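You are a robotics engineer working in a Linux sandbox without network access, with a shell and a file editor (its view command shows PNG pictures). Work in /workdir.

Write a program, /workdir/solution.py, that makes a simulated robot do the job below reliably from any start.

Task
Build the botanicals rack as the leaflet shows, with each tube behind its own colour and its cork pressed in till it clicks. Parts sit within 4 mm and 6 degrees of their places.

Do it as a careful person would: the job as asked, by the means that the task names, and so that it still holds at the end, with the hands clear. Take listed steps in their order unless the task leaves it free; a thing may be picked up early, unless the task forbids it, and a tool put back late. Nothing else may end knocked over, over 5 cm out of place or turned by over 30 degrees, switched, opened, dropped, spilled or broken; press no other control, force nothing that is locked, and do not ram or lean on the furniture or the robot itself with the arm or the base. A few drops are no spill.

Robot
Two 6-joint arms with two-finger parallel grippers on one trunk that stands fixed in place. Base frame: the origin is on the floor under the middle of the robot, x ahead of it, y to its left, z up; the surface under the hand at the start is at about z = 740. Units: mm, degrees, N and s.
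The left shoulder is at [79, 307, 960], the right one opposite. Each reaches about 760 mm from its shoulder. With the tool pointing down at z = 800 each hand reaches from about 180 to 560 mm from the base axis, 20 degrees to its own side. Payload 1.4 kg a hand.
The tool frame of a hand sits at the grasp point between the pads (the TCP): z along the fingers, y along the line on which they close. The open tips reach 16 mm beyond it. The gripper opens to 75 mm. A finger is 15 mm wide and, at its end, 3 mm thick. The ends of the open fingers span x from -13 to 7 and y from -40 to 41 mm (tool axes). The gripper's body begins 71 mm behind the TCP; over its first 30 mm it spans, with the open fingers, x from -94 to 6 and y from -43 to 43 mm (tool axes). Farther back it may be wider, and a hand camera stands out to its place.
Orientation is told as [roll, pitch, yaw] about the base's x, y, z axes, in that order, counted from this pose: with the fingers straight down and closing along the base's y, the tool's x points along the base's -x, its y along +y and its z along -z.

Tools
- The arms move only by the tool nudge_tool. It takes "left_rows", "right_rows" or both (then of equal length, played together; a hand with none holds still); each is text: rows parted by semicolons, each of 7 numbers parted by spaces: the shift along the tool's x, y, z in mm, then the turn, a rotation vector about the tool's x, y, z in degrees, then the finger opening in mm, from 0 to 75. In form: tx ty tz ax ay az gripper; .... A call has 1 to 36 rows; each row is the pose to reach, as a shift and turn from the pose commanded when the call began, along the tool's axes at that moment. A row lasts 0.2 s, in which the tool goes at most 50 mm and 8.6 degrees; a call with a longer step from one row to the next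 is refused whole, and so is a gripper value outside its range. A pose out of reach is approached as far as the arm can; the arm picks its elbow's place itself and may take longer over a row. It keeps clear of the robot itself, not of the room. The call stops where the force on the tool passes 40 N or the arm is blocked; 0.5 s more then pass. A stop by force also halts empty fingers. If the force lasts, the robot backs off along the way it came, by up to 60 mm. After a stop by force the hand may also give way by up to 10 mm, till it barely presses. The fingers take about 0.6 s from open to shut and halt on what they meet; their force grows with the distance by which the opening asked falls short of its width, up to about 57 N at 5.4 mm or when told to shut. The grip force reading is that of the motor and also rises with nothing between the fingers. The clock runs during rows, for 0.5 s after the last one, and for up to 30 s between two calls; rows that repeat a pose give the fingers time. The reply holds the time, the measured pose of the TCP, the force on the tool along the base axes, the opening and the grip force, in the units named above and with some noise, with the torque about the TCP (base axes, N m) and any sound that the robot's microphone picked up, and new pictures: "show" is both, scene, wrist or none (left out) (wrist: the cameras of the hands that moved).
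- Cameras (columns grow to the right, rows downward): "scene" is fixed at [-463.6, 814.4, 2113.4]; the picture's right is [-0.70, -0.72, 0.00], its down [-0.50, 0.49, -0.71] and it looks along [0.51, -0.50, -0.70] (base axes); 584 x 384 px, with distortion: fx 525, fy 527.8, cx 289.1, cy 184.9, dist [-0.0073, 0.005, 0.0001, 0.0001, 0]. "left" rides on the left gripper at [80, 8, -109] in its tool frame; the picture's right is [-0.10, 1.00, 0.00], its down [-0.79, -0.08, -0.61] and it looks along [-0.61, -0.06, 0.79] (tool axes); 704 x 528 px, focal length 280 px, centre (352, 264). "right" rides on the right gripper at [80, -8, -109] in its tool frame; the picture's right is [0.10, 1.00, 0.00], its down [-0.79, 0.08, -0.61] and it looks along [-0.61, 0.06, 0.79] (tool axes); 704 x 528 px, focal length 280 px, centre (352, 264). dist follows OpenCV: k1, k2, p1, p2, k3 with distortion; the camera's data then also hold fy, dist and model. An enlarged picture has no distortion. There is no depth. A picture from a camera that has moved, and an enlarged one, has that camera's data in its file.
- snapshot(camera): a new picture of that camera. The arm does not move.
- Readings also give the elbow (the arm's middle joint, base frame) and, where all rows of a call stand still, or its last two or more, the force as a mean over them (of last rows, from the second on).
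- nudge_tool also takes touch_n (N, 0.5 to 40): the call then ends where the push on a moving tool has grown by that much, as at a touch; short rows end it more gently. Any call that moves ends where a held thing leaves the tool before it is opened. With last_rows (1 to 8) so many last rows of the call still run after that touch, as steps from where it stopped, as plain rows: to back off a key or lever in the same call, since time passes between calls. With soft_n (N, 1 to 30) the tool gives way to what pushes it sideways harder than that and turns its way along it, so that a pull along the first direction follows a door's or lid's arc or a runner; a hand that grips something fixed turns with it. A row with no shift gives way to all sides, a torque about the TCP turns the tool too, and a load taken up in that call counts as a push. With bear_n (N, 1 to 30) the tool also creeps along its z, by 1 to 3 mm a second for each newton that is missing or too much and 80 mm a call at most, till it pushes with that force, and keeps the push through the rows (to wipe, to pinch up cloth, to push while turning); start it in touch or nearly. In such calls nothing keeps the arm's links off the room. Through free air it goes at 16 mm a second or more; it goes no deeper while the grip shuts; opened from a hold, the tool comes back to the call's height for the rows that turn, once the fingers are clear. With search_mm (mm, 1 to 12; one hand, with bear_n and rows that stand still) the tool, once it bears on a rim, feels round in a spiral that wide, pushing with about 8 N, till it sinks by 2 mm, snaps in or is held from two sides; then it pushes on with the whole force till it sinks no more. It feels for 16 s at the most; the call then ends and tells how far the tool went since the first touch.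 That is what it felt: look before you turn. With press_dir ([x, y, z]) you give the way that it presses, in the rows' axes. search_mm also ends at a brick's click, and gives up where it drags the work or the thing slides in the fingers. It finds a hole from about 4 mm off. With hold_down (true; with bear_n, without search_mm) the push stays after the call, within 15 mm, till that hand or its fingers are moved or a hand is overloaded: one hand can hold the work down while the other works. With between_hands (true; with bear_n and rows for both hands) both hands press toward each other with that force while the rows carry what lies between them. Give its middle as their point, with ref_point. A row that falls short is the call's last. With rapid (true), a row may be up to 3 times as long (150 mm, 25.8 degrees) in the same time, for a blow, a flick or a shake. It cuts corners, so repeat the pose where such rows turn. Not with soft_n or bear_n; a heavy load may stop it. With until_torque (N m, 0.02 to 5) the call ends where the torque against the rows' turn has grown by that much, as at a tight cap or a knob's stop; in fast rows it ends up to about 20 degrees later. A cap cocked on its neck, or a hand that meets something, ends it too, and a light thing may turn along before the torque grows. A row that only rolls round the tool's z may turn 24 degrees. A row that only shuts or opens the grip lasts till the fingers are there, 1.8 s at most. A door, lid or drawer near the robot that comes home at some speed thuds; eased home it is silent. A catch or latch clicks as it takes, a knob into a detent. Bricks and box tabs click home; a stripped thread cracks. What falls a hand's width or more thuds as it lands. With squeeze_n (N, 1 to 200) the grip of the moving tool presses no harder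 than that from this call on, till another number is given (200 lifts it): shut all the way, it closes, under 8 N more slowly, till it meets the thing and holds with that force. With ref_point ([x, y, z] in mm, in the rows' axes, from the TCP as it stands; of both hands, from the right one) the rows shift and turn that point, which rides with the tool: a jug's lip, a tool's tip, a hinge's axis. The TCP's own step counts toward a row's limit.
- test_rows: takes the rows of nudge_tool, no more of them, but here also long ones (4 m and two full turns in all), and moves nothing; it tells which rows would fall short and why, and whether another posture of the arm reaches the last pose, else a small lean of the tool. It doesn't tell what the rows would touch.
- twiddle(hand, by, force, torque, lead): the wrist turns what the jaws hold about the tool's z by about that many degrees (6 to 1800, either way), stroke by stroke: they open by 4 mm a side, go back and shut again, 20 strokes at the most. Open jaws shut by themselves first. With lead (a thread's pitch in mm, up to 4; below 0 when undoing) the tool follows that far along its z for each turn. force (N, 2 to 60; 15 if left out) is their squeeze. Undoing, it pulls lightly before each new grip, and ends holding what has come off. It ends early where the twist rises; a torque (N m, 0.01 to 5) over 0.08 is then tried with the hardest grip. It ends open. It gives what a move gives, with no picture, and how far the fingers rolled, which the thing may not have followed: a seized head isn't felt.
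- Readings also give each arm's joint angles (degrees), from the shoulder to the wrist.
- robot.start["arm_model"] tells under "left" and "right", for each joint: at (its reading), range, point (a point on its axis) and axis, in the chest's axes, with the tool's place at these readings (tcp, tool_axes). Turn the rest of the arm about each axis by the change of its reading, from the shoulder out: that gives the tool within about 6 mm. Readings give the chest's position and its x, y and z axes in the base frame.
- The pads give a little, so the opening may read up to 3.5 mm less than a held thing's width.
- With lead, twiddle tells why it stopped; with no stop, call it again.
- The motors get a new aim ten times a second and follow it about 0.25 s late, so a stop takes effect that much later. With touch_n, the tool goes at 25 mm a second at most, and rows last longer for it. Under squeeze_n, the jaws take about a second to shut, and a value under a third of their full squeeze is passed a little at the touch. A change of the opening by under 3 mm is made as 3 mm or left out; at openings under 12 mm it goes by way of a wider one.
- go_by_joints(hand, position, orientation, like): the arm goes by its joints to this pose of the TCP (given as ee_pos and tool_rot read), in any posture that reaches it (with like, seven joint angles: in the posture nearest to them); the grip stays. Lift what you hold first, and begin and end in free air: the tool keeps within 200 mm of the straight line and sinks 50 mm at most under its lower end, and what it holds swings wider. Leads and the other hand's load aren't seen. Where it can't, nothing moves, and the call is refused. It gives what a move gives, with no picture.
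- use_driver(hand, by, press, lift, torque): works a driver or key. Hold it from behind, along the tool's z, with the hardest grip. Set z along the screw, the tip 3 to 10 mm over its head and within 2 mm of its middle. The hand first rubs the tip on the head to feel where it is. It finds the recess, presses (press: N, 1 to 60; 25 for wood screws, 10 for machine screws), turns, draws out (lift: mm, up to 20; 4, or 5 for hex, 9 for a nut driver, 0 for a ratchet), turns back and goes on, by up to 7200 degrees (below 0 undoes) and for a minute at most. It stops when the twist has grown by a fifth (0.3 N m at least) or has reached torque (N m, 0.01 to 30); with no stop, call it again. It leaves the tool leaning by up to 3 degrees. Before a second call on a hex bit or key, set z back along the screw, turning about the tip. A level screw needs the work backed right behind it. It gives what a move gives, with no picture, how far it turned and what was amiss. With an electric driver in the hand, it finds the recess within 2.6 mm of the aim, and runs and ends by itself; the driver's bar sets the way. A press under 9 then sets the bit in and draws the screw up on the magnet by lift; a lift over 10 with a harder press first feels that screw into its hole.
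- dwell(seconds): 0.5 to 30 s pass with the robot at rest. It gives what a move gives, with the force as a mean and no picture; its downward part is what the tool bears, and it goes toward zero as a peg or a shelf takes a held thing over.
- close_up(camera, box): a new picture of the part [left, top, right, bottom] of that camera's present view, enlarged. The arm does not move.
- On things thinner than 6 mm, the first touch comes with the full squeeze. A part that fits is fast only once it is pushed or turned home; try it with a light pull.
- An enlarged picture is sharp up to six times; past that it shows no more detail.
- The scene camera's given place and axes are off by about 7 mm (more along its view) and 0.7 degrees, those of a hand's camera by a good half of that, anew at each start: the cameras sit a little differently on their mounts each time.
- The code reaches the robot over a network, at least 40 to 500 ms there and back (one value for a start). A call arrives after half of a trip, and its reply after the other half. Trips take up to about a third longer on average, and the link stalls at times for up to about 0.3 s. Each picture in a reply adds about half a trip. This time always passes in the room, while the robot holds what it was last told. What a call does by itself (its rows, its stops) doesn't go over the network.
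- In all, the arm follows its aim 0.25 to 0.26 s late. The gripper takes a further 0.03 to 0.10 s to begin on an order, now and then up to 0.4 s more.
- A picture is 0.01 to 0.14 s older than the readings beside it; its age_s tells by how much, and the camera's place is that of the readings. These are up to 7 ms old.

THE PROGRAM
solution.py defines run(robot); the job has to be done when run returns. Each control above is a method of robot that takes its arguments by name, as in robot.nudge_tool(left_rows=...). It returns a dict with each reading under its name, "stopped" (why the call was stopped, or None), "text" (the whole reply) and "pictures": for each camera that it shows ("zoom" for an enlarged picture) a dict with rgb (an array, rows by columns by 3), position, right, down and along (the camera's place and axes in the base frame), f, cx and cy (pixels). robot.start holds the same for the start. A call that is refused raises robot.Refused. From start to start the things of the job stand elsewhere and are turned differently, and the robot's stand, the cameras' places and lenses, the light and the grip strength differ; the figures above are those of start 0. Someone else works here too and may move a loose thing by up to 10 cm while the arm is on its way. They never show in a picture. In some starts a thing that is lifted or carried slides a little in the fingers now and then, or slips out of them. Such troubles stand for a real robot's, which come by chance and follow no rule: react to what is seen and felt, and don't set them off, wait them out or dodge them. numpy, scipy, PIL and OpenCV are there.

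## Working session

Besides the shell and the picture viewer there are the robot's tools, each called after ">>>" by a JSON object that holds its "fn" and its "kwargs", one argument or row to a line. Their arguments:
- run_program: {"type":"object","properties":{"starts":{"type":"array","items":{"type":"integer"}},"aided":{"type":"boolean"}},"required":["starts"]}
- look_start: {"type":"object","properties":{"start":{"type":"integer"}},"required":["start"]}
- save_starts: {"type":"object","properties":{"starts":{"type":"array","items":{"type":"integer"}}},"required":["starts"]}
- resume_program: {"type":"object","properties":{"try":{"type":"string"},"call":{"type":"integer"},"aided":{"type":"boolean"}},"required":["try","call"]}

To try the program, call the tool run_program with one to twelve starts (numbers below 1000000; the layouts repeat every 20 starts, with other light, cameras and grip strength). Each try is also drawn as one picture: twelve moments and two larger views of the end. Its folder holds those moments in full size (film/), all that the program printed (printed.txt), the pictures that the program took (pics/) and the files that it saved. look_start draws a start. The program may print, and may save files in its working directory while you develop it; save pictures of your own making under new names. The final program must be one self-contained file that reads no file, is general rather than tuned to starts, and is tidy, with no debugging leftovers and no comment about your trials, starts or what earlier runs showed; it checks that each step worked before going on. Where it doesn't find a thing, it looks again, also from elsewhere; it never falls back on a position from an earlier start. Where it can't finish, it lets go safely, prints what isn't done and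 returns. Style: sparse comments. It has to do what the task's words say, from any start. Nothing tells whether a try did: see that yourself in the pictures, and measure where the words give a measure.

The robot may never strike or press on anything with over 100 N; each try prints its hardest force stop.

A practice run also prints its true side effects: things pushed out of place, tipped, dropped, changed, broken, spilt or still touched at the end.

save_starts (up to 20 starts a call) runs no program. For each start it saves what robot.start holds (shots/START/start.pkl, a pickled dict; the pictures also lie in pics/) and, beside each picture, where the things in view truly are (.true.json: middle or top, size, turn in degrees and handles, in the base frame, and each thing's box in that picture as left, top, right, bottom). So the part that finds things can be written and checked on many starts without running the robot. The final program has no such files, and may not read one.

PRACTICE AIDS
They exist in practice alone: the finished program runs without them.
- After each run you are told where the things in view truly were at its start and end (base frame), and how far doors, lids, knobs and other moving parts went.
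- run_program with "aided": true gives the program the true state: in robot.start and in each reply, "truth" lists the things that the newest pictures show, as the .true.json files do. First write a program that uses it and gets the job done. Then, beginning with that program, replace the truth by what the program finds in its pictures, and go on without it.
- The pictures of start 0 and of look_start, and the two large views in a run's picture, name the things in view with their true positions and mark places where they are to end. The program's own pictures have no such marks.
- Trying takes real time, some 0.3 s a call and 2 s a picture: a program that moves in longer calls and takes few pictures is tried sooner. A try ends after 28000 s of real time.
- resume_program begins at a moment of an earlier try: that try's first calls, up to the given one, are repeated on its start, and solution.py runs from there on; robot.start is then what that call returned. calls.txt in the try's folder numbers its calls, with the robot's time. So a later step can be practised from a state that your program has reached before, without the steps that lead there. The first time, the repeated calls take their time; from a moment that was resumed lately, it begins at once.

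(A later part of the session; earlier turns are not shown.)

```bash
cd /workdir; cat dev/p5_scene.py dev/p6_plan.py
```

```text
# ------------------------------------------------------ where everything is

class Thing:
    """A part, on the table or riding with its holder (another part or an arm)."""

    def __init__(self, kind, T, name=None, holder=None):
        self.kind, self.name = kind, name or kind.name
        self.put(T, holder)
        self.seat = None

    def put(self, T, holder=None):
        self.holder = holder
        self.local = T if holder is None else inv(holder.pose()) @ T

    def pose(self):
        return self.local if self.holder is None else self.holder.pose() @ self.local


def solids_of(things, *but):
    return [(T, *solid) for thing in things if thing not in but
            for T in [thing.pose()] for solid in thing.kind.solids]


def gap(solids, points, most=30.0):
    """The least distance between points and solids, below 0 where they overlap."""
    near, far = points.min(0), points.max(0)
    for T, low, high, is_round in solids:
        middle = T[:3, :3] @ np.add(low, high) / 2 + T[:3, 3]
        half = abs(T[:3, :3]) @ np.subtract(high, low) / 2 + max(most, 0)
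        if (middle + half < near).any() or (middle - half > far).any():
            continue
        X = (points - T[:3, 3]) @ T[:3, :3]
        d = np.maximum(low - X, X - high)
        if is_round:
            d = np.c_[np.hypot(X[:, 0], X[:, 1]) - high[0], d[:, 2]]
        most = min(most, (norm(np.maximum(d, 0), axis=1) + np.minimum(d.max(1), 0)).min())
    return most


def wireframe(corners, pitch):
    return np.vstack([np.linspace(a, b, int(norm(b - a) / pitch) + 2)
                      for a, b in itertools.combinations(np.array(corners, float), 2)])


def cloud_of(kind):
    """Points spread over a part."""
    pieces = []
    for low, high, is_round in kind.solids:
        if is_round:
            pieces += [arc(0, 0, z, high[0], 0, n=8)[:, :3] for z in np.linspace(low[2], high[2], 7)]
        else:
            pieces.append(wireframe(box_corners(*zip(low, high)), 12))
    return np.vstack(pieces)


def upright(T, z=None):
    return standing(T[0, 3], T[1, 3], yaw_of(T), T[2, 3] if z is None else z)


def best_views(views, kind, T, solids, count):
    def worth(view):
        edges = in_sight(view, T, kind.edges(apply(inv(T), view.cam[:3, 3])), solids)[0]
        return len(edges) / norm(view.cam[:3, 3] - T[:3, 3])
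    return sorted(views, key=worth, reverse=True)[:count]


def rate(views, kind, T, solids):
    """The best fit of a part that stands near T, and how well the views bear it out."""
    fits = [fit_standing(view, kind, T, solids) for view in best_views(views, kind, T, solids, 3)]
    worths = [fit.good * min(fit.count / 25, 1) for fit in fits]
    return fits[np.argmax(worths)], np.mean(sorted(worths)[-2:])


def find(views, kind, count, known, area=AREA):
    """Up to count standing parts of a kind, clear of the known things, the surest first."""
    solids, cloud, ranked = solids_of(known), cloud_of(kind), []
    for score, T in search(views, kind.probes, *area, 4, kind.yaws, count + 8 + len(known) // 2, kind.apart):
        if len(ranked) > count + 1 or score < 0.25 or gap(solids, apply(T, cloud)) < -9:
            continue
        fit, worth = rate(views, kind, T, solids)
        ranked.append((score + worth, upright(fit.T, TABLE)))
    found = []
    for worth, T in sorted(ranked, key=lambda pair: -pair[0]):
        say('  find', kind.name, worth, T[:2, 3], yaw_of(T))  #D
        if len(found) < count and worth > kind.sure and gap(solids + solids_of(found), apply(T, cloud)) > -4:
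            found.append(Thing(kind, T))
    return found


def colour_scores(views, T, solids):
    """How well the band of a tube standing at T fits each label's colour."""
    total, votes = np.zeros(len(LABELS)), 1e-3
    for view in views:
        eye = apply(inv(T), view.cam[:3, 3])
        a, b = facing(12.8, eye)
        points = apply(T, np.vstack([arc(0, 0, z, 12.8, 0, a + 0.5, b - 0.5, 6)[:, :3] for z in (97, 101, 105)]))
        uv = view.project(points)
        weight = sample(view.free, uv) * ~hides(solids, view.cam[:3, 3], points) * (view.f / norm(eye)) ** 2
        weight *= apply(inv(view.cam), points)[:, 2] > 20
        total += [weight @ sample(view.colour(name), uv) for name in LABELS]
        votes += weight.sum()
    return total / votes


def find_tubes(views, block, known):
    """The tubes and the pestle in the block, by colour, but for those known to be elsewhere."""
    things = [Thing(TUBE, block.pose() @ shift(*place), holder=block) for place in BLOCK_PLACES]
    scores = np.array([colour_scores(views, thing.pose(), solids_of(things, thing)) for thing in things])
    wanted = [j for j, name in enumerate(LABELS) if name not in known]
    found = []
    for i, j in zip(*linear_sum_assignment(-scores[:, wanted])):
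        name = LABELS[wanted[j]]
        found.append(Thing(PESTLE if name == "white" else TUBE, things[i].pose(), name, block))
        say('  tube', i, name, scores[i])  #D
    return found


# ------------------------------------------------------ grips and routes

class Grip:
    """How a kind of part is taken: across width, with the fingertips at height tip."""

    def __init__(self, width, tip, heading, tilts, best, slack):
        self.width, self.tip, self.heading = width, tip, heading
        self.tilts, self.best, self.slack = tilts, best, slack

    def hold(self, tilt):
        """The tool's pose in the part's axes."""
        return tool_pose((0, 0, self.tip), self.heading, tilt) @ shift(z=-16)


GRIPS = {
    SIDE: Grip(14, 54, 90, range(-10, 51, 10), 10, 22),
    RAIL: Grip(50, 2, 0, range(-20, 31, 10), 0, 20),
    TUBE: Grip(25, 100, 90, range(0, 51, 5), 15, 16),
    PESTLE: Grip(25, 108, 90, range(0, 51, 5), 15, 16),
    CORK: Grip(27, 14, 90, range(0, 46, 5), 10, 20),
}
RELEASE = 8.0


@functools.cache
def hand_cloud(opening, sign):
    """Points spread over the gripper, its camera and the wrist."""
    pieces = [wireframe(part, 7 if i < 4 else 18) for i, part in enumerate(gripper_parts(opening, sign))]
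    pieces.append(wireframe(box_corners((0, 104), (sign * 8 - 20, sign * 8 + 20), (-100, -135)), 20))
    pieces.append(box_corners((60, 88), (sign * 8 - 20, sign * 8 + 20), [-88]))
    pieces += [arc(-44, 0, z, 50, 0, n=14)[:, :3] for z in range(-110, -280, -25)]
    points = np.vstack(pieces)
    return points[np.unique(np.round(points / 3), axis=0, return_index=True)[1]]


def clearance(arm, T, opening, solids, most=30.0):
    """The gap between the hand at T and the things; all but the fingertips keep off the table."""
    cloud = hand_cloud(round(opening), SIGN[arm.hand])
    points = apply(T, cloud)
    return gap(solids, points, min(most, points[cloud[:, 2] < -20, 2].min() - TABLE))


def turned(kind, T):
    """The poses in which a part at T looks the same."""
    return [T @ frame(rot_z(turn)) for turn in range(0, 360, kind.period or 10)]


def best_stance(arm, kind, T, hold, opening, solids, rise):
    """The best (worth, pose of the part) in which to hold a part at T and lift it by rise."""
    options = []
    for pose in turned(kind, T):
        tool = pose @ hold
        bearing = np.degrees(np.arctan2(*(tool[:3, 3] - arm.chain.points[0])[1::-1]))
        askew = abs(wrap(yaw_of(tool) + 180 - bearing))
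        room = min(arm.room(tool), arm.room(shift(z=rise) @ tool)) if askew < 112 else -1
        if room > 3:
            options.append((min(room, 16) / 2 - askew / 40, pose))
    best = (-np.inf, None)
    for worth, pose in sorted(options, key=lambda option: -option[0]):
        if worth + 10 < best[0]:
            break
        clear = clearance(arm, pose @ hold, opening, solids, 10)
        if clear > 1.5 and worth + clear > best[0]:
            best = (worth + clear, pose)
    return best


def raised(T, z):
    return shift(z=max(0, z - T[2, 3])) @ T


def route(arm, goal, cloud, solids):
    """Corners of a clear way to goal that starts and ends upright; None if there is none."""
    start = arm.pose()

    def passable(A, B, margin):
        step = frame_step(inv(A) @ B)
        for t in np.linspace(0, 1, int(norm(step[3:]) / 20 + norm(step[:3]) / DEG / 8) + 2):
            T = between(A, B, t)
            points = apply(T, cloud)
            if arm.room(T) < 1 or points[:, 2].min() < TABLE + margin or gap(solids, points, margin) < margin:
                return False
        return True

    def column(T, margin):
        poses = []
        for lift in range(0, 280, 20):
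            if arm.room(shift(z=lift) @ T) < 1:
                break
            if passable(shift(z=lift) @ T, shift(z=lift) @ T, margin):
                poses.append(shift(z=lift) @ T)
        return poses[:2] + poses[2::2][:3]

    middle = between(start, goal, 0.5)
    inward = unit(arm.chain.points[0] - middle[:3, 3]) * [1, 1, 0]
    vias = [[]] + [[raised(shift(*(inward * pull)) @ middle, z)] for pull in (0, 70, 140, -70) for z in (940, 1020)]
    for margin in (22, 12):
        ways = [[A, *via, B] for A in column(start, margin) for B in column(goal, margin) for via in vias]
        ways.sort(key=lambda way: norm(np.diff([T[:3, 3] for T in [start, *way, goal]], axis=0), axis=1).sum()
                  + 40 * len(way))
        known = {}
        for way in ways:
            for A, B in zip(way, way[1:]):
                if (id(A), id(B)) not in known:
                    known[id(A), id(B)] = passable(A, B, margin)
                if not known[id(A), id(B)]:
                    break
            else:
                way.append(goal)
                return [B for A, B in zip([start] + way, way) if norm(A - B) > 1e-6]
    return None
```

```bash
cd /workdir; cat dev/p7_job.py; cat dev/dbg.py dev/x9.py dev/x10.py dev/l.sh
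```

```text
# ------------------------------------------------------------- the job

SURVEY = ((270, 330, 1010, 0, 0), (410, 330, 1000, 5, 8), (420, 170, 985, -25, 12),
          (400, -10, 960, -15, 25), (350, 60, 975, -55, 5), (270, 90, 990, 0, 3))
STOCK = ((LEAFLET, 1), (RAIL, 1), (BLOCK, 1), (SIDE, 2), (CORK, 5))
IN_HAND = spread([0.6, 5, 0.6], [5, 0.7, 5])
ON_SIDES = spread([0.3, 0.3, 0.3], [0.8, 0.8, 0.5])
IN_HOLE = spread([1, 1, 1], [1, 1, 0.7])


@functools.cache
def slides(reach):
    """Ways in which a part that reaches so far from the fingertips may have slid between the pads."""
    step = 2 / reach / DEG
    steps = step_grid([0], step * np.arange(-int(14 / step), int(14 / step) + 1), [0],
                      np.arange(-9, 9.1, 1.5), [0], np.arange(-7.5, 15.1, 1.5))
    return shift(z=16) @ steps @ shift(z=-16)


SWINGS = shift(z=16) @ step_grid(np.arange(-1.2, 1.3, 0.2), np.arange(-2, 2.1, 0.2), [0], [0], [0], [0]) @ shift(z=-16)


def fit_held(views, kind, hold):
    """A held part's pose in the tool's axes."""
    views = [copy.copy(view) for view in views]
    for view in views:
        view.cam = view.mount
    T = inv(hold)
    prior = adjoint(T).T @ IN_HAND @ adjoint(T)
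    edges, reach = (band_edges, 25) if kind is TUBE else (kind.edges, abs(kind.corners).max())
    fit = fit_pose(views, snap(views, T, edges, hold @ slides(reach) @ T, (), 1.5), edges, prior, (3, 2, 2, 2), (), T)
    say('   first', fit.good, dstep(fit.T @ hold))  #D
    if kind in (TUBE, PESTLE):
        swung = snap(views, fit.T, kind.edges, inv(fit.T) @ SWINGS @ fit.T, (), 0.7)
        fit = fit_pose(views, swung, kind.edges, prior, (2, 2), (), T)
    return fit


class Job:
    def __init__(self, robot):
        self.link = Link(robot)
        self.calibration = Calibration(robot.start)
        self.arms = [Arm(self.link, self.calibration, hand) for hand in HANDS]
        self.things, self.base = [], None

    def all(self, kind):
        return [thing for thing in self.things if thing.kind is kind]

    def held(self, arm):
        return next((thing for thing in self.things if thing.holder is arm), None)

    # ---- getting about

    def travel(self, arm, goal):
        held = self.held(arm)
        cloud = hand_cloud(round(max(arm.width(), arm.opening)), SIGN[arm.hand])
        if held:
            cloud = np.vstack([cloud, apply(held.local, cloud_of(held.kind))])
        way = route(arm, goal, cloud, solids_of(self.things, held))
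        if way is None:
            raise Trouble("no clear way for the hand")
        say('travel', arm.hand, *[T[:3, 3].round() for T in way])  #D
        for corner in way:
            reply = arm.move(corner, pace=35)
            if reply["stopped"]:
                raise Trouble(f"the {arm.hand} arm was stopped on its way: {reply['stopped']}")
            arm.settle(corner, 6, 3, 2)

    def park(self, arm):
        T = tool_pose((230, SIGN[arm.hand] * 400, 1000), SIGN[arm.hand] * 20)
        if norm(arm.pose()[:3, 3] - T[:3, 3]) > 40:
            self.travel(arm, T)

    def use(self, arm):
        for other in self.arms:
            if other is not arm:
                self.park(other)

    # ---- looking

    def sweep(self, arm):
        self.use(arm)
        self.park(arm)
        sign, views = SIGN[arm.hand], []
        arm.opening = 75.0
        for x, y, z, yaw, tilt in SURVEY:
            arm.move(tool_pose((x, sign * y, z), sign * yaw, tilt), pace=45, rest=1)
            views.append(arm.look())
        return views

    def calibrate(self):
        views = []
        for arm in self.arms:
            taken = self.sweep(arm)
            arm.mount = fit_mount(taken, arm.nominal)
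            for view in taken[::-1]:
                fit = search_base(arm.place_view(view))
                if fit.good > 0.6 and fit.count > 100:
                    if self.base is None:
                        self.calibration.forget_base(fit.T)
                        self.base = Thing(BASE, fit.T)
                    ok = self.calibration.learn(view, fit, True)
                    say('  learn', arm.hand, ok, fit.good, fit.count)  #D
            views += [(arm, view) for view in taken]
        self.base.put(standing(*self.calibration.x[42:]))
        self.things = [self.base]
        return [arm.place_view(view) for arm, view in views]

    def locate(self, views):
        """Checks the loose parts against the views and searches for those that are missing."""
        for kind, count in STOCK:
            for thing in self.all(kind):
                if thing.seat is None:
                    fit, worth = rate(views, kind, thing.pose(), solids_of(self.things, thing))
                    say('  check', thing.name, worth, dstep(inv(thing.pose()) @ fit.T))  #D
                    if worth > 0.6 or kind is LEAFLET:
                        thing.put(upright(fit.T, TABLE))
                    else:
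                        self.things = [other for other in self.things if thing not in (other, other.holder)]
        for kind, count in STOCK:
            if len(self.all(kind)) < count:
                found = find(views, kind, count - len(self.all(kind)), self.things)
                if kind is BLOCK and found:
                    found += find_tubes(views, found[0], [thing.name for thing in self.things])
                self.things += found

    def see_rack(self, views):
        """Fits the base, with the rail once that is on it."""
        rails = [rail for rail in self.all(RAIL) if rail.seat is not None]

        def edges_of(eye):
            return np.vstack([base_edges(eye)] + [moved(rail.local, rail_edges(apply(inv(rail.local), eye)))
                                                  for rail in rails])

        solids = solids_of(self.things, self.base)
        fit = fit_pose(views, self.base.pose(), edges_of, spread(0.7, 5), (8, 5, 3, 2, 2), solids)
        say('  rack', fit.good, fit.count, dstep(inv(self.base.pose()) @ fit.T))  #D
        if fit.good < 0.5:
            keep('rack', views[0], 'base', fit.T)  #D
            raise Trouble("the rack is not where it was")
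        self.base.put(fit.T)

    def see_mounted(self, views, thing, prior):
        """Fits a part that is in the rack; tells how far it is from its seat."""
        seat = thing.holder.pose() @ thing.seat
        fit = fit_pose(views, thing.pose(), thing.kind.edges, prior, (6, 4, 3, 2, 2),
                       solids_of(self.things, thing), seat)
        say('  mounted', thing.name, fit.good, fit.count, dstep(inv(seat) @ fit.T))  #D
        keep('mounted', views[-1], thing.kind.name, fit.T, self.base.pose())  #D
        thing.put(fit.T, thing.holder)
        return fit

    def see_standing(self, arm, thing, near=False):
        solids = solids_of(self.things, thing)
        views = [arm.look()]
        fit = fit_standing(views[0], thing.kind, thing.pose(), solids)
        keep('stand', views[0], thing.kind.name, fit.T)  #D
        say('  stand', thing.name, fit.good, fit.count, dstep(inv(thing.pose()) @ fit.T))  #D
        if near:
            views.append(arm.look_closely(apply(fit.T, thing.kind.corners)))
            fit = fit_pose(views, fit.T, thing.kind.edges, ON_TABLE, (3, 2, 2), solids, upright(fit.T))
            keep('standz', views[1], thing.kind.name, fit.T)  #D
            say('  standz', thing.name, fit.good, fit.count, dstep(inv(thing.pose()) @ fit.T))  #D
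        if fit.good < 0.45:
            raise Trouble(f"the {thing.name} is not where it was")
        thing.put(fit.T, thing.holder)

    def see_held(self, arm, thing, views):
        fit = fit_held(views, thing.kind, arm.hold)
        say('  held', fit.good, fit.count, dstep(inv(thing.local) @ fit.T), dstep(fit.T @ arm.hold))  #D
        keep('held', views[-1], thing.kind.name, arm.pose() @ fit.T, self.base.pose(), arm.hold)  #D
        thing.local = fit.T
        return fit

    # ---- handling

    def plan(self, things, goal, rise):
        """The best (part, arm, tilt) for bringing one of the things to goal, or None."""
        best, choice = -np.inf, None
        for thing, arm in itertools.product(things, self.arms):
            grip, solids = GRIPS[thing.kind], solids_of(self.things, thing)
            for tilt in grip.tilts:
                hold = grip.hold(tilt)
                take = best_stance(arm, thing.kind, thing.pose(), hold, grip.width + grip.slack, solids, 60)[0]
                if take > -np.inf:
                    put = best_stance(arm, thing.kind, goal, hold, grip.width + RELEASE, solids, rise)[0]
                    worth = min(take, put) + 0.2 * (take + put) - abs(tilt - grip.best) / 8
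                    if worth > best:
                        best, choice = worth, (thing, arm, tilt)
        return choice

    def pick(self, arm, thing, tilt):
        grip, kind = GRIPS[thing.kind], thing.kind
        arm.hold = grip.hold(tilt)
        opening = grip.width + grip.slack
        stance = best_stance(arm, kind, thing.pose(), arm.hold, opening, solids_of(self.things, thing), 60)[1]
        thing.put(stance, thing.holder)

        def grasp(lift=0.0):
            T = thing.pose()
            return standing(T[0, 3], T[1, 3], yaw_of(T if kind.period else stance), T[2, 3] + lift) @ arm.hold

        self.use(arm)
        arm.opening = opening
        self.travel(arm, grasp(kind.height - grip.tip + 30))
        self.see_standing(arm, thing)
        arm.settle(grasp(kind.height - grip.tip + 12), 2.5, 1, 3)
        arm.move(grasp(6), pace=15, touch_n=20)
        self.see_standing(arm, thing, True)
        arm.settle(grasp(), 1.2, 0.7)
        say('grasp miss', dstep(inv(grasp()) @ arm.pose()))  #D
        arm.grip(0)
        if not grip.width - 5 < arm.width() < grip.width + 2:
            raise Trouble(f"the fingers missed the {thing.name}")
        thing.put(arm.pose() @ inv(arm.hold), arm)
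        arm.nudge(40 * UP)

    def line_up(self, arm, thing, holder, seat, depth):
        """Brings a held part to just over its opening; gives the pose that it is to reach."""
        rails = [rail for rail in self.all(RAIL) if rail.seat is not None and holder is self.base]

        def goal():
            T = holder.pose() @ seat
            for rail in rails:
                x, y, z = apply(inv(T) @ rail.pose(), [seat[0, 3], 0, 12])
                T = T @ frame(exp_rot([-y / z, x / z, 0]))
            return T

        def over(height):
            return goal() @ shift(z=depth + height) @ inv(thing.local)

        self.travel(arm, over(36))
        close = []
        for height, then in ((36, 20), (20, 9), (9, None)):
            views = [arm.look()]
            self.see_rack(views)
            if thing.kind is not RAIL:
                mouth = apply(goal(), box_corners((-20, 20), (-25, 25), [depth]))
                views.append(arm.look_closely(np.vstack([mouth, apply(thing.pose(), thing.kind.corners)])))
                self.see_rack(views)
            for rail in rails:
                self.see_mounted(views, rail, ON_SIDES)
            if holder is not self.base:
                self.see_mounted(views, holder, IN_HOLE)
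            say('  at', height, frame_step(inv(goal()) @ thing.pose()) / [DEG, DEG, DEG, 1, 1, 1])  #D
            if then:
                close.append(views[-1])
                self.see_held(arm, thing, close)
                arm.move(over(then), pace=8)
                arm.settle(over(then), 3, 0.6, 2)
            else: keep('low', views[-1], thing.kind.name, thing.pose(), self.base.pose(), arm.hold)  #D
        return goal()

    def lower(self, arm, thing, goal, entries):
        """Lets a held part down till it bears in its seat. On a rim it feels round in a spiral."""
        def miss():
            return apply(inv(goal), thing.pose()[:3, 3])

        pressed, felt, aim, trim = 0.0, 0, np.zeros(2), np.zeros(2)
        for _ in range(150):
            before = miss()
            if pressed > 6.5 and before[2] < (6 if felt > 5 else 2.5):
                return np.r_[trim, -pressed]
            if pressed > 6.5 or (felt and before[2] > rim - 2.5):
                if not felt: keep('blocked', arm.look_closely(apply(thing.pose(), thing.kind.corners)), thing.kind.name, thing.pose(), self.base.pose(), arm.hold)  #D
                if not felt:
                    rim, middle = before[2], aim
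                felt += 1
                if felt > 40:
                    arm.nudge(goal[:3, :3] @ np.r_[-trim, pressed + depth_left(entries, before[2])])
                    raise Trouble(f"the {thing.name} does not go in")
                turn = 3.9 * np.sqrt(felt)
                aim = middle + 0.28 * turn * np.array([np.cos(turn), np.sin(turn)])
                stride, fix = np.clip(7.5 - pressed, 0, 2.5), np.clip(aim - before[:2], -3, 3)
            else:
                if felt:
                    say('CAUGHT', thing.name, felt, rim, before)  #D
                    felt, aim, trim = 0, before[:2], np.zeros(2)
                stride = 2.5 if any(-7 < before[2] - level < 10 for level in entries + [0]) else 7.0
                fix = aim - before[:2]
                if before[2] < entries[0] - 2:
                    fix = np.clip(trim + fix / 2, -2.5, 2.5) - trim
                    trim = trim + fix
            reply = arm.nudge(goal[:3, :3] @ np.r_[fix, -stride])
            sunk = before[2] - miss()[2]
            pressed = max(0.0, (min(pressed, 1.5) if sunk > max(0.6 * stride, 1.5) else pressed) + stride - sunk)
            say('   creep', miss(), pressed, felt or '')  #D
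            if reply["stopped"]:
                break
        raise Trouble(f"the {thing.name} could not be let down")

    def press(self, arm, thing, goal):
        """Pushes a cork straight down, harder and harder, till it clicks."""
        start, pushed = arm.pose(), 0.0
        for _ in range(25):
            before = arm.pose()
            reply = arm.move(frame(start[:3, :3], np.r_[start[:2, 3], before[2, 3] - 3]), pace=8)
            pushed += 3 - before[2, 3] + arm.pose()[2, 3]
            say('   press', frame_step(inv(goal) @ thing.pose()) / [DEG, DEG, DEG, 1, 1, 1], pushed)  #D
            if "click" in reply["text"] or reply["stopped"] or arm.get("contact_force")[2] > 34:
                break
        arm.nudge(pushed * UP)
        return "click" in reply["text"]

    def insert(self, arm, thing, holder, seat, entries):
        grip, kind = GRIPS[thing.kind], thing.kind
        stance = best_stance(arm, kind, holder.pose() @ seat, arm.hold, grip.width + RELEASE,
                             solids_of(self.things, thing), entries[0] + 40)[1]
        goal = self.line_up(arm, thing, holder, inv(holder.pose()) @ stance, entries[0])
        if kind is CORK:
            strain = self.lower(arm, thing, goal @ shift(z=2), [entries[0] - 2])
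            ok = self.press(arm, thing, goal)
            say('CLICK', ok)  #D
        else:
            strain = self.lower(arm, thing, goal, entries)
        arm.nudge(goal[:3, :3] @ -(strain + 2 * UP))
        arm.grip(grip.width + RELEASE)
        say('OPEN', thing.name, frame_step(inv(goal) @ thing.pose()) / [DEG, DEG, DEG, 1, 1, 1])  #D
        thing.put(holder.pose() @ seat, holder)
        thing.seat = seat
        arm.nudge((kind.height - grip.tip + 35) * UP, 12)
        views = [arm.look()]
        self.see_rack(views)
        self.see_mounted(views, thing, spread(2, 3))

    def fit_in(self, things, holder, seat, entries):
        choice = self.plan([thing for thing in things if thing.seat is None], holder.pose() @ seat, entries[0] + 40)
        if choice is None:
            raise Trouble("out of reach")
        thing, arm, tilt = choice
        say('PLAN', thing.name, arm.hand, tilt)  #D
        self.pick(arm, thing, tilt)
        self.insert(arm, thing, holder, seat, entries)


def depth_left(entries, height):
    return entries[0] - height + 15


# ---- dev logging
import pickle as _pk, time as _tm
LOG=[]; _out=open('log.txt','w')
def dstep(T): x=frame_step(T); return np.r_[x[:3]/DEG,x[3:]]
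def say(*a):
    _out.write(' '.join('['+' '.join('%.1f'%v for v in x.ravel())+']' if isinstance(x,np.ndarray) else f'{x:.2f}' if isinstance(x,float) else str(x) for x in a)+'\n'); _out.flush()
_keepf=open('views.pkl','wb')
def keep(tag,v,*more):
    say('  @%d %s'%(len(LOG),tag)); LOG.append(1)
    _pk.dump((tag,v.hand,cv2.imencode('.png',v.rgb.astype('u1'))[1],v.f,v.centre+.5,v.q,v.tool,v.width,v.cam,v.mount)+more,_keepf); _keepf.flush()
_call=Link.call; _n=[0]
def _logged(self,name,**k):
    r=_call(self,name,**k); _n[0]+=1
    if name in('snapshot','close_up'):
        say(' #%d'%_n[0],name,np.array(r[k['camera']+'_ee_pos']) if 'left_ee_pos' in r and k['camera']!='scene' else ''); return r
    h='left' if 'left_rows' in k or k.get('hand')=='left' else 'right'
    o={a:b for a,b in k.items() if 'rows' not in a or a=='last_rows'}; rows=k.get(h+'_rows','').split(';')
    extra=[l for l in r['text'].split('\n') if l and not any(l.startswith(p) for p in('time','left','right','chest'))]
    say(' #%d'%_n[0],h[0],len(rows),'['+' '.join('%.1f'%float(v) for v in rows[-1].split())+']',o or '','->',np.array(r[h+'_ee_pos']),'F',np.array(r[h+'_contact_force']),'w',r[h+'_gripper_width'],r['stopped'] or '',' | '.join(extra)[:300])
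    return r
Link.call=_logged
_K={k.name:k for k in(BASE,RAIL,BLOCK,SIDE,CORK,TUBE,PESTLE,LEAFLET)}
def _state(o,job):
    def enc(v):
        if isinstance(v,Kind): return ('K',v.name)
        if isinstance(v,Thing): return ('T',job.things.index(v)) if v in job.things else None
        if isinstance(v,Arm): return ('A',job.arms.index(v))
        return v
    return {k:enc(v) for k,v in o.__dict__.items() if k not in('link','calibration','chain','chains','arms','things')}
def ck(job,tag=''):
    st={k:v for k,v in _start[0].items() if k!='pictures'}; st['pictures']={c:{k:v for k,v in p.items() if k!='rgb'} for c,p in _start[0]['pictures'].items()}
    _pk.dump((st,job.link.reply|{'pictures':None},_state(job,job),_state(job.calibration,job),[_state(a,job) for a in job.arms],[_state(t,job) for t in job.things],_n[0]),open('ck%d.pkl'%_n[0],'wb')); say('CK',_n[0],tag)
_start=[None]; _li=Link.__init__
def _init(self,robot):
    if _start[0] is None: _start[0]=robot.start
    _li(self,robot)
Link.__init__=_init
def restore(robot,path):
    st,reply,J,C,A,T,n=_pk.load(open(path,'rb')); now=robot.start; _n[0]=n
    class R: start=st
    job=Job(R); job.link.robot=robot; job.link.reply=now if 'left_ee_pos' in now else reply
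    job.things=[Thing(BASE,np.eye(4)) for _ in T]
    def dec(v):
        if isinstance(v,tuple) and len(v)==2 and isinstance(v[0],str): return _K[v[1]] if v[0]=='K' else job.things[v[1]] if v[0]=='T' else job.arms[v[1]]
        return v
    for o,d in [(job,J),(job.calibration,C),*zip(job.arms,A),*zip(job.things,T)]: o.__dict__.update({k:dec(v) for k,v in d.items()})
    return job
def run(robot):
    job=Job(robot); job.locate(job.calibrate()); B=job.base
    def step(get,holder,seat,entries):
        for k in range(2):
            try:
                ck(job); return job.fit_in(get(),holder(),seat,entries)
            except Trouble as e:
                say('TROUBLE',e); print(e)
                if any(job.held(a) for a in job.arms) or 'reach' in str(e): raise
                job.locate([v for a in job.arms for v in job.sweep(a)])
        raise Trouble('twice')
    named=lambda n:[t for t in job.things if t.name==n]
    try:
        for x in sorted((-140,140),key=lambda x:(B.pose()@shift(x))[1,3]):
            step(lambda:job.all(SIDE),lambda:B,shift(x,0,SLOT_FLOOR),[BASE_TOP-SLOT_FLOOR])
        step(lambda:job.all(RAIL),lambda:B,shift(0,0,87),[15])
        for n in LABELS[:5]:
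            step(lambda:named(n),lambda:B,shift(HOLES[LABELS.index(n)],0,HOLE_FLOOR),[99-HOLE_FLOOR,24-HOLE_FLOOR])
        for n in LABELS[:5]:
            step(lambda:job.all(CORK),lambda:named(n)[0],shift(z=114),[11])
        step(lambda:named('white'),lambda:B,shift(105,0,HOLE_FLOOR),[99-HOLE_FLOOR,24-HOLE_FLOOR])
        for a in job.arms: job.park(a)
    except Exception:
        import traceback; say(traceback.format_exc()); print('fail')
def run(robot):
    job=restore(robot,'/workdir/runs/013_start3/ck192.pkl'); L,R=job.arms
    named=lambda n:[t for t in job.things if t.name==n][0]
    for n in ('yellow','white'):
        t=named(n); home=t.local.copy(); holder=t.holder
        _,arm,tilt=job.plan([t],t.pose(),60); job.pick(R,t,15)
        keep('own0',R.look_closely(apply(t.pose(),t.kind.corners)),t.kind.name,t.pose(),job.base.pose(),R.hold)
        job.travel(R,tool_pose((300,-260,1020),0,15))
        keep('own',R.look_closely(apply(t.pose(),t.kind.corners)),t.kind.name,t.pose(),job.base.pose(),R.hold)
        p=t.pose()[:3,3]
        for yaw,dz in ((-75,95),(-75,30)):
            d=rot_z(yaw)@[1,0,0]
            G=tool_pose(p-d*110+[0,0,dz],yaw,52); say('room',L.room(G))
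            job.travel(L,G); L.settle(G,3,1)
            keep('side',L.look(),t.kind.name,t.pose())
            for zs in ((-5,140),(-10,40),(80,140)):
                keep('sidez',L.look_closely(apply(t.pose(),box_corners((-15,15),(-15,15),zs))),t.kind.name,t.pose())
        job.park(L)
        goal=best_stance(R,t.kind,holder.pose()@home,R.hold,33,solids_of(job.things,t),60)[1]
        job.travel(R,goal@shift(z=50)@inv(t.local)); R.settle(goal@shift(z=42)@inv(t.local),2,.6)
        s=job.lower(R,t,goal,[31]); R.grip(35); t.put(holder.pose()@home,holder); R.nudge(70*UP)
#!/bin/bash
# l.sh run 'from-pattern' nth count : compact log
awk -v p="$2" -v n="${3:-1}" '$0~p{c++} c>=n' /workdir/runs/$1/log.txt | grep -v 'snapshot\|close_up\|^  @' | head -${4:-80} | sed 's/-0\.0/0/g; s/\b0\.0\b/0/g' | cut -c1-170
```

```bash
cd /workdir; cat dev/lib.py dev/v.py; cat /tmp/t33.py; ls runs/015_start3 | head -50; ls shots | tr '\n' ' '
```

```text
import glob,pickle,json,os
for f in sorted(glob.glob('/workdir/dev/p[1-9]_*.py')): exec(compile(open(f).read(),f,'exec'))
SAY=[True]
def say(*a):
    if SAY[0]: print(' '.join(np.array2string(x,precision=2,suppress_small=True) if isinstance(x,np.ndarray) else f'{x:.2f}' if isinstance(x,float) else str(x) for x in a))
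def keep(*a): pass
np.set_printoptions(precision=2,suppress=True,linewidth=170)
def cam_of(p): return frame(orthonormal(np.array([p['right'],p['down'],p['along']]).T),p['position'])
def read_pose(r,h): return frame(Rotation.from_euler('xyz',r[h+'_tool_rot'],degrees=True).as_matrix()@DOWNWARD,r[h+'_ee_pos'])
def loadv(run):
    L=pickle.load(open(glob.glob(f'/workdir/runs/{run}/log.pkl')[0],'rb')); out=[]; last=None
    for name,k,r in L:
        if 'left_ee_pos' in r: last=r
        for c,p in (r.get('pictures') or {}).items():
            h=k['camera'] if c=='zoom' else c
            if h=='scene': continue
            v=View(p,h,np.array(last[h+'_joint angles'])[Chain.JOINTS],read_pose(last,h),last[h+'_gripper_width'])
            v.given=cam_of(p); v.tag=name; v.r=last; v.cmd=k.get('cmd',{}).get(h); out.append(v)
    return L,out
def overlay(v,T,E,im=None,col=(255,0,0),s=1,solids=(),gam=.7):
    if im is None: im=cv2.resize((255*(v.rgb/255)**gam).astype('u1'),None,fx=s,fy=s,interpolation=cv2.INTER_CUBIC)
    if callable(E): E=E(apply(inv(T),v.cam[:3,3]))
    P=apply(T,E[:,:3]); P=P[~hides(solids,v.cam[:3,3],P)]
    for u in (v.project(P)+.5)*s-.5:
        if abs(u).max()<5000: cv2.circle(im,tuple(np.int32(np.round(u*16))),14,col,-1,cv2.LINE_AA,4)
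    return im
def show(ims,n=3,name='/tmp/m.png',s=1):
    if isinstance(ims,np.ndarray): ims=[ims]; n=1
    h=max(i.shape[0] for i in ims); w=max(i.shape[1] for i in ims)
    ims=[cv2.copyMakeBorder(np.ascontiguousarray(i).astype('u1'),0,h-i.shape[0],0,w-i.shape[1],0) for i in ims]
    while len(ims)%n: ims.append(np.zeros_like(ims[0]))
    im=np.vstack([np.hstack(ims[i:i+n]) for i in range(0,len(ims),n)])
    if s!=1: im=cv2.resize(im,None,fx=s,fy=s,interpolation=cv2.INTER_AREA)
    cv2.imwrite(name,np.ascontiguousarray(im[...,::-1]))
def truth(s):
    out=[]
    for c in ('scene','left','right'):
        for x in json.load(open(f'/workdir/shots/{s%20}/pics/000_{c}.true.json'))['things']:
            if not any(o['name']==x['name'] and o['centre']==x['centre'] for o in out): out.append(x)
    return out
def tpose(t): return standing(*t['centre'][:2],t['yaw'],t['foot_top_z'][0])
def dstep(T): x=frame_step(T); return np.r_[x[:3]/DEG,x[3:]]
def unpack(rec):
    tag,h,rgb,f,c,q,tool,w,cam,mount=rec[:10]
    v=View({'rgb':rgb,'f':f,'cx':c[0],'cy':c[1]},h,q,tool,w); v.set_mount(mount); v.cam=cam; v.tag=tag; return v
def loadx(run):
    L,*rest=pickle.load(open(glob.glob(f'/workdir/runs/{run}/log.pkl')[0],'rb')); return [unpack(r) for r in L],*rest
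def loadk(run):
    f=open(glob.glob(f'/workdir/runs/{run}/views.pkl')[0],'rb'); out=[]
    while True:
        try: r=pickle.load(f)
        except Exception: return out
        out.append(r)
KINDS={k.name:k for k in(BASE,RAIL,BLOCK,SIDE,CORK,TUBE,PESTLE,LEAFLET)}
def unk(r):
    v=unpack(r[:2]+(cv2.imdecode(r[2],1),)+r[3:]); v.more=r[10:]; return v
def drawk(r,plain=False):
    v=unk(r); im=(255*(v.rgb/255)**.75).astype('u1')
    if not plain and len(v.more)>1:
        overlay(v,v.more[1],KINDS[v.more[0]].edges,im)
        if len(v.more)>2: overlay(v,v.more[2],base_edges,im,(0,255,0))
    return im
def offline(path):
    src=open('/workdir/dev/dbg.py').read(); g=globals(); g.update(_pk=pickle,_n=[0],_K=KINDS)
    exec(src[src.index('def restore'):],g)
    class R: start={}
    return restore(R,path)
def teleport(arm,T):
    arm.reading=arm.calibration.reading(arm.hand,T); arm.q=arm.chain.solve(arm.reading)[0]
import sys; sys.path.insert(0,'/workdir/dev')
from lib import *
# v.py run ncols scale idx... (idx with p suffix: plain)
K=loadk(sys.argv[1]); ims=[]
for a in sys.argv[4:]:
    i=int(a.rstrip('p')); im=drawk(K[i],a.endswith('p')); cv2.putText(im,f'{i} {K[i][0]}',(4,20),0,.7,(255,255,0),2); ims.append(im)
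show(ims,int(sys.argv[2]),s=float(sys.argv[3]))
import sys,time; sys.path.insert(0,'/workdir/dev'); sys.path.insert(0,'/tmp')
from lib import *
class FA:
    def __init__(s,st,h): s.hand=h; s.chain=Chain(st,h)
    def room(s,T): return s.chain.solve(T)[1]
NM={'juniper':'blue','coriander':'brown','pink':'pink','lemon':'yellow','cardamom':'green','pestle':'white'}
def world(s):
    tr=truth(s); g=lambda n:[tpose(t) for t in tr if n in t['name']]
    base=Thing(BASE,g('rack base')[0]); W=dict(base=base,rail=Thing(RAIL,g('holed')[0]),sides=[Thing(SIDE,T) for T in g('rack side')],corks=[Thing(CORK,T) for T in g('cork')])
    W['tubes']=[Thing(PESTLE if k=='pestle' else TUBE,g(k)[0],v) for k,v in NM.items() if g(k)]
    c=np.mean([t.pose()[:3,3] for t in W['tubes']],0); W['block']=Thing(BLOCK,standing(c[0],c[1],yaw_of(W['tubes'][0].pose())))
    W['all']=[base,W['rail'],W['block']]+W['sides']+W['corks']+W['tubes']
    return W
def plan(arms,things,cands,goal,rise):
    best=(-99,)
    for th in cands:
        g=GRIPS[th.kind]; sol=solids_of(things,th)
        for a in arms:
            for tilt in g.tilts:
                h=g.hold(tilt); p=best_stance(a,th.kind,th.pose(),h,g.width+g.slack,sol,rise[0])
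                if p[1] is None: continue
                q=best_stance(a,th.kind,goal,h,g.width+RELEASE,sol,rise[1])
                w=min(p[0],q[0])+.2*(p[0]+q[0])-abs(tilt-g.best)/8
                if w>best[0]: best=(w,th,a,tilt,p[0],q[0])
    return best
if __name__=='__main__':
  for s in range(20):
    st=pickle.load(open(f'/workdir/shots/{s}/start.pkl','rb')); arms=[FA(st,h) for h in HANDS]; W=world(s); B=W['base'].pose(); t=time.time(); o=[]
    def do(cands,goal,rise):
        b=plan(arms,W['all'],cands,goal,rise)
        th=b[1] if len(b)>1 else cands[0]
        o.append(f"{b[2].hand[0]}{b[3]}:{min(b[4:]):.0f}" if len(b)>1 else 'XX'); th.put(goal); cands.remove(th)
    for x in sorted((-140,140),key=lambda x:(B@shift(x))[1,3]): do(W['sides'],B@shift(x,0,8),(60,50))
    do([W['rail']],B@shift(0,0,85),(60,50)); o.append('|')
    pe=W['tubes'][-1]
    for th in W['tubes'][:-1]: do([th],B@shift(HOLES[LABELS.index(th.name)],0,8),(60,110))
    o.append('|')
    for x in sorted(HOLES[:5],key=lambda x:(B@shift(x))[1,3]):
        if W['corks']: do(W['corks'],B@shift(x,0,8+114),(60,45))
    do([pe],B@shift(105,0,8),(60,110))
    print(s,*o,round(time.time()-t,1))
calls.txt
ck134.pkl
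ck169.pkl
ck221.pkl
ck27.pkl
ck272.pkl
ck325.pkl
ck380.pkl
ck435.pkl
ck500.pkl
ck566.pkl
ck636.pkl
ck70.pkl
ck702.pkl
ck764.pkl
film
film.png
log.txt
pics
printed.txt
solution.py
views.pkl
0 1 10 11 12 13 14 15 16 17 18 19 2 3 4 5 6 7 8 9 
```

```bash
cd /workdir; grep -n 'PLAN\|CLICK\|OPEN\|heard\|mounted cork\|CK\|TROUB' runs/015_start3/log.txt | cut -c1-190 | tail -42; dev/l.sh 015_start3 'PLAN cork' 1 140 | tail -75
```

```text
598:OPEN brown [1.5 0.6 -0.1 -2.2 2.6 0.2]
604:CK 272 
605:PLAN pink right 15
715:OPEN pink [1.1 -0.5 -0.4 1.6 3.5 2.1]
721:CK 325 
722:PLAN yellow right 15
835:OPEN yellow [1.2 -0.4 -0.2 0.8 4.2 0.7]
841:CK 380 
842:PLAN green right 20
955:OPEN green [0.9 -0.5 -0.4 0.2 1.7 -0.4]
961:CK 435 
962:PLAN cork right 10
1063: #483 r 1 [2.4 0.3 2.7 0.0 0.5 -0.0 0.0]  -> [422.5 -221.9 890.6] F [-1.8 -0.1 19.5] w 25.70  heard: snap
1090:CLICK False
1093:OPEN cork [-2.2 -0.1 -0.1 -0.8 -0.9 -11.3]
1097:  mounted cork 0.89 45 [0.4 -0.2 0.0 0.0 2.2 -1.6]
1099:CK 500 
1100:PLAN cork right 10
1195: #545 r 1 [1.8 -1.4 2.8 -0.1 0.3 0.4 0.0]  -> [425.2 -180.4 890.5] F [-0.8 0.0 13.0] w 25.70  heard: snap
1230:CLICK False
1233:OPEN cork [-1.6 0.4 -0.0 -1.3 -1.8 -14.0]
1237:  mounted cork 0.96 45 [0.6 -0.2 0.0 0.2 1.8 -1.6]
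1239:CK 566 
1240:PLAN cork left 30
1380:CLICK False
1383:OPEN cork [-11.2 -0.5 0.2 0.7 -50.8 -8.9]
1387:  mounted cork 0.64 45 [-0.2 0.2 0.0 0.3 0.8 1.2]
1389:CK 636 
1390:PLAN cork left 25
1507: #693 l 1 [2.6 0.7 2.3 0.0 0.7 0.0 0.0]  -> [418.9 -99.5 893.1] F [-3.6 3.5 16.0] w 25.70  heard: snap
1518:CLICK False
1521:OPEN cork [-7.1 0.0 -0.2 -1.3 -23.8 -2.4]
1525:  mounted cork 0.40 45 [-0.2 0.1 0.0 -0.0 -0.4 -0.2]
1527:CK 702 
1528:PLAN cork left 20
1636: #752 l 1 [2.8 0.2 2.4 0.1 0.4 -0.1 0.0]  -> [420.5 -59.2 893.1] F [0.5 -0.5 16.7] w 25.70  heard: snap
1653:CLICK False
1656:OPEN cork [-5.8 0.2 -0.1 -1.8 -16.6 -3.7]
1660:  mounted cork 0.87 45 [0.3 -0.5 -0.0 -0.2 0.7 -1.4]
1662:CK 764 
1663:PLAN white right 30
1778:OPEN white [1.7 1.3 0.0 -4.1 2.8 2.6]
 #474 r 1 [1.1 0.2 2.8 0 0.2 0 0]  -> [424.4 -221.9 893.5] F [0.5 1.3 9.4] w 25.70  
   press [1.8 0.2 0 -0.6 2.4 -1.6] 5.63
 #475 r 1 [1.2 0.2 2.8 0 0.6 0 0]  -> [424.4 -221.6 893.1] F [-0.2 0.4 10.9] w 25.70  
   press [1.8 0.2 0 -0.6 2.4 -2.0] 8.23
 #476 r 1 [1.2 0.2 2.8 0 0.6 0 0]  -> [424.6 -222.7 893.2] F [0.4 -0.1 9.6] w 25.70  
   press [1.8 0.3 0.1 -0.9 2.4 -1.9] 11.35
 #477 r 1 [1.1 -0.1 2.9 0.1 0.6 0.1 0]  -> [424.2 -221.6 892.6] F [-1.5 -1.1 12.0] w 25.70  
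   press [1.6 0.1 -0.3 -0.5 2.2 -2.5] 13.74
 #478 r 1 [0.9 0.2 2.9 -0.2 0.4 -0.3 0]  -> [424.9 -222.4 892.4] F [-1.0 0.4 12.2] w 25.70  
   press [1.4 0.2 0.1 -0.9 2.5 -2.7] 16.57
 #479 r 1 [1.4 -0.1 2.8 0 0.2 0.1 0]  -> [425.0 -221.9 892.0] F [-1.7 -0.1 14.7] w 25.70  
   press [1.4 0.2 0 -0.9 2.7 -3.1] 19.17
 #480 r 1 [1.6 -0.1 2.8 0 0.2 0 0]  -> [425.3 -221.6 891.5] F [-2.3 -1.5 15.3] w 25.70  
   press [1.5 0.1 0 -0.6 3.2 -3.6] 21.64
 #481 r 1 [2.0 0.2 2.7 -0.1 0.3 0 0]  -> [425.7 -222.8 891.5] F [-4.1 -1.0 16.6] w 25.70  
   press [1.8 0.2 0 -0.6 3.5 -3.6] 24.62
 #482 r 1 [2.1 0.3 2.7 0 0.6 0 0]  -> [425.9 -222.2 891.3] F [-2.9 0.1 16.3] w 25.70  
   press [1.7 0.2 0 -0.6 3.7 -3.8] 27.43
 #483 r 1 [2.4 0.3 2.7 0 0.5 0 0]  -> [422.5 -221.9 890.6] F [-1.8 -0.1 19.5] w 25.70  heard: snap
   press [1.3 0.2 0 -0.5 0.3 -4.5] 29.81
 #484 r 1 [-0.9 0.1 3.1 0 0.1 0 0]  -> [422.6 -222.2 890.4] F [-1.8 -1.8 19.7] w 25.70  
   press [1.3 0.2 -0.1 -0.5 0.3 -4.7] 32.61
 #485 r 1 [-0.9 0.1 3.1 0 0.1 -0.1 0]  -> [424.1 -222.1 889.9] F [-3.2 -1.3 23.1] w 25.70  
   press [0.8 0.1 0 -0.6 1.6 -5.2] 35.15
 #486 r 1 [0.6 0.1 2.9 0 -0.4 0 0]  -> [424.1 -221.9 889.9] F [-1.7 -1.3 24.7] w 25.70  
   press [0.9 0.1 -0.1 -0.6 1.7 -5.2] 38.14
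 #487 r 1 [0.7 0.1 2.9 0 -0.3 0 0]  -> [423.4 -221.5 889.9] F [-1.7 -0.4 25.6] w 25.70  
   press [1.4 0.2 0.1 -0.8 1.3 -5.2] 41.09
 #488 r 1 [0.1 -0.1 3.0 0 0.2 0.1 0]  -> [423.4 -222.1 889.5] F [-2.4 -0.1 27.0] w 25.70  
   press [1.4 0.2 0.1 -0.8 1.2 -5.6] 43.69
 #489 r 1 [0 -0.1 3.0 0 0.2 0.1 0]  -> [423.7 -222.1 889.0] F [-2.7 -1.0 27.5] w 25.70  
   press [1.4 0.2 0.1 -0.8 1.5 -6.1] 46.19
 #490 r 1 [0.2 -0.1 3.0 0 0.2 0.1 0]  -> [423.7 -222.0 887.0] F [-3.3 0 28.0] w 25.70  
   press [1.1 0.1 0.1 -0.7 1.4 -8.1] 47.23
 #491 r 1 [0.2 -0.1 3.0 0 -0.1 0.1 0]  -> [423.8 -222.7 885.6] F [-3.8 -0.8 30.0] w 25.70  
   press [1.0 0.1 0.1 -0.7 1.3 -9.5] 48.84
 #492 r 1 [0.2 0 3.0 0 -0.2 0.1 0]  -> [424.0 -222.3 885.4] F [-4.5 -1.1 30.6] w 25.70  
   press [1.1 0.1 0 -0.7 1.6 -9.7] 51.63
 #493 r 1 [0.5 0 2.9 0 -0.1 0 0]  -> [423.1 -222.4 883.7] F [-4.2 -0.7 31.8] w 25.70  
   press [1.3 0.1 -0.1 -0.3 0.8 -11.4] 52.91
 #494 r 1 [-0.4 0.2 3.1 -0.1 0.1 0 0]  -> [423.6 -222.1 883.4] F [-5.4 -1.1 32.1] w 25.70  
   press [1.5 0.2 0.1 -0.7 1.5 -11.7] 55.59
 #495 r 1 [0.1 0 3.0 0 0.3 0.1 0]  -> [425.1 -222.9 883.4] F [-4.3 -0.3 34.9] w 25.70  
   press [1.2 0 -0.1 -0.4 2.6 -11.7] 58.60
 #496 r 8 [-8.9 -3.2 -58.0 0 0 0 0]  -> [427.7 -222.3 892.1] F [-0.9 -0.1 6.1] w 25.70  
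CLICK False
 #497 r 2 [-3.2 2.2 -6.5 0 0 -0.2 0]  -> [427.2 -220.9 892.3] F [-2.8 -0.1 2.1] w 25.70  
 #498 r 2 [0 0 0 0 0 0 35.0]  -> [422.9 -221.3 883.6] F [0.3 0.6 0.4] w 35.60  
OPEN cork [-2.2 -0.1 -0.1 -0.8 -0.9 -11.3]
 #499 r 6 [-7.0 -4.0 -46.5 0 0 0.2 35.0]  -> [418.0 -224.3 923.4] F [0.3 0.3 -0.5] w 35.60  
  rack 0.91 273 [0.6 0.1 0 0.1 0 -0.3]
  mounted cork 0.89 45 [0.4 -0.2 0 0 2.2 -1.6]
CK 500 
PLAN cork right 10
travel right [407.0 -221.0 942.0] [347.0 109.0 892.0] [347.0 109.0 812.0]
 #501 r 2 [-3.1 -1.1 -19.8 0 0 0 47.0]  -> [418.3 -224.0 943.7] F [1.0 -0.6 -0.1] w 46.50  
 #502 r 12 [-14.6 346.7 29.7 -8.2 -6.1 -40.3 47.0]  -> [359.9 114.1 906.8] F [-1.9 -2.5 -1.0] w 46.50  
 #503 r 1 [1.7 4.2 5.6 0 0 0 47.0]  -> [356.4 116.6 896.5] F [2.1 1.2 0] w 46.50  
 #504 r 5 [16.3 3.9 74.2 -0.1 0 -0.3 47.0]  -> [356.4 118.8 826.0] F [0.5 1.1 0.6] w 46.50  
  stand cork 0.92 52 [0 0 0 -0.6 -0.1 -1.1]
 #506 r 4 [5.6 1.5 23.6 0 0 0 47.0]  -> [356.9 120.4 803.0] F [-1.3 -0.5 -0.1] w 46.50  
 #507 r 3 [5.7 0.9 18.9 0 0.8 -0.3 47.0] {'touch_n': 20} -> [355.6 118.0 780.6] F [-4.3 -6.2 0.7] w 46.50  
  stand cork 0.89 54 [0 0 0 0 0.8 -0.8]
  standz cork 0.77 108 [-0.2 0 0 0.1 0.1 0.2]
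 #510 r 1 [-0.9 0.3 3.4 0 0 0 47.0]  -> [356.9 120.3 778.6] F [3.1 3.6 0.2] w 46.50  
 #511 r 1 [1.1 0.2 0.8 0 0 0 47.0]  -> [356.5 120.3 777.1] F [0 -0.1 0.5] w 46.50  
grasp miss [0 0.1 -0.1 -0.6 0.3 0.5]
 #512 r 2 [0 0 0 0 0 0 0]  -> [355.8 119.8 776.3] F [-0.8 -1.1 0] w 26.10  
 #513 r 7 [-8.1 -2.2 -39.2 0 0 0 0]  -> [354.9 116.9 808.6] F [0.6 0.1 -0.7] w 26.10  
travel right [344.0 108.0 820.0] [380.0 -36.0 940.0] [416.0 -179.0 942.0]
 #514 r 2 [-4.1 -1.1 -19.6 0 0 0 0]  -> [354.9 116.5 829.5] F [-1.2 -1.7 -0.6] w 25.70  
 #515 r 8 [74.5 -121.4 -129.5 3.2 1.2 15.4 0]  -> [391.4 -29.4 947.5] F [-0.7 1.0 0.1] w 25.70  
 #516 r 7 [68.1 -139.9 -5.3 3.1 2.1 15.5 0]  -> [426.5 -181.5 944.3] F [1.0 1.1 -0.3] w 25.70  
  rack 0.90 375 [0 0.1 0 -0.2 0.2 0.4]
  rack 0.90 433 [0 -0.1 0 0 0 -0.1]
```

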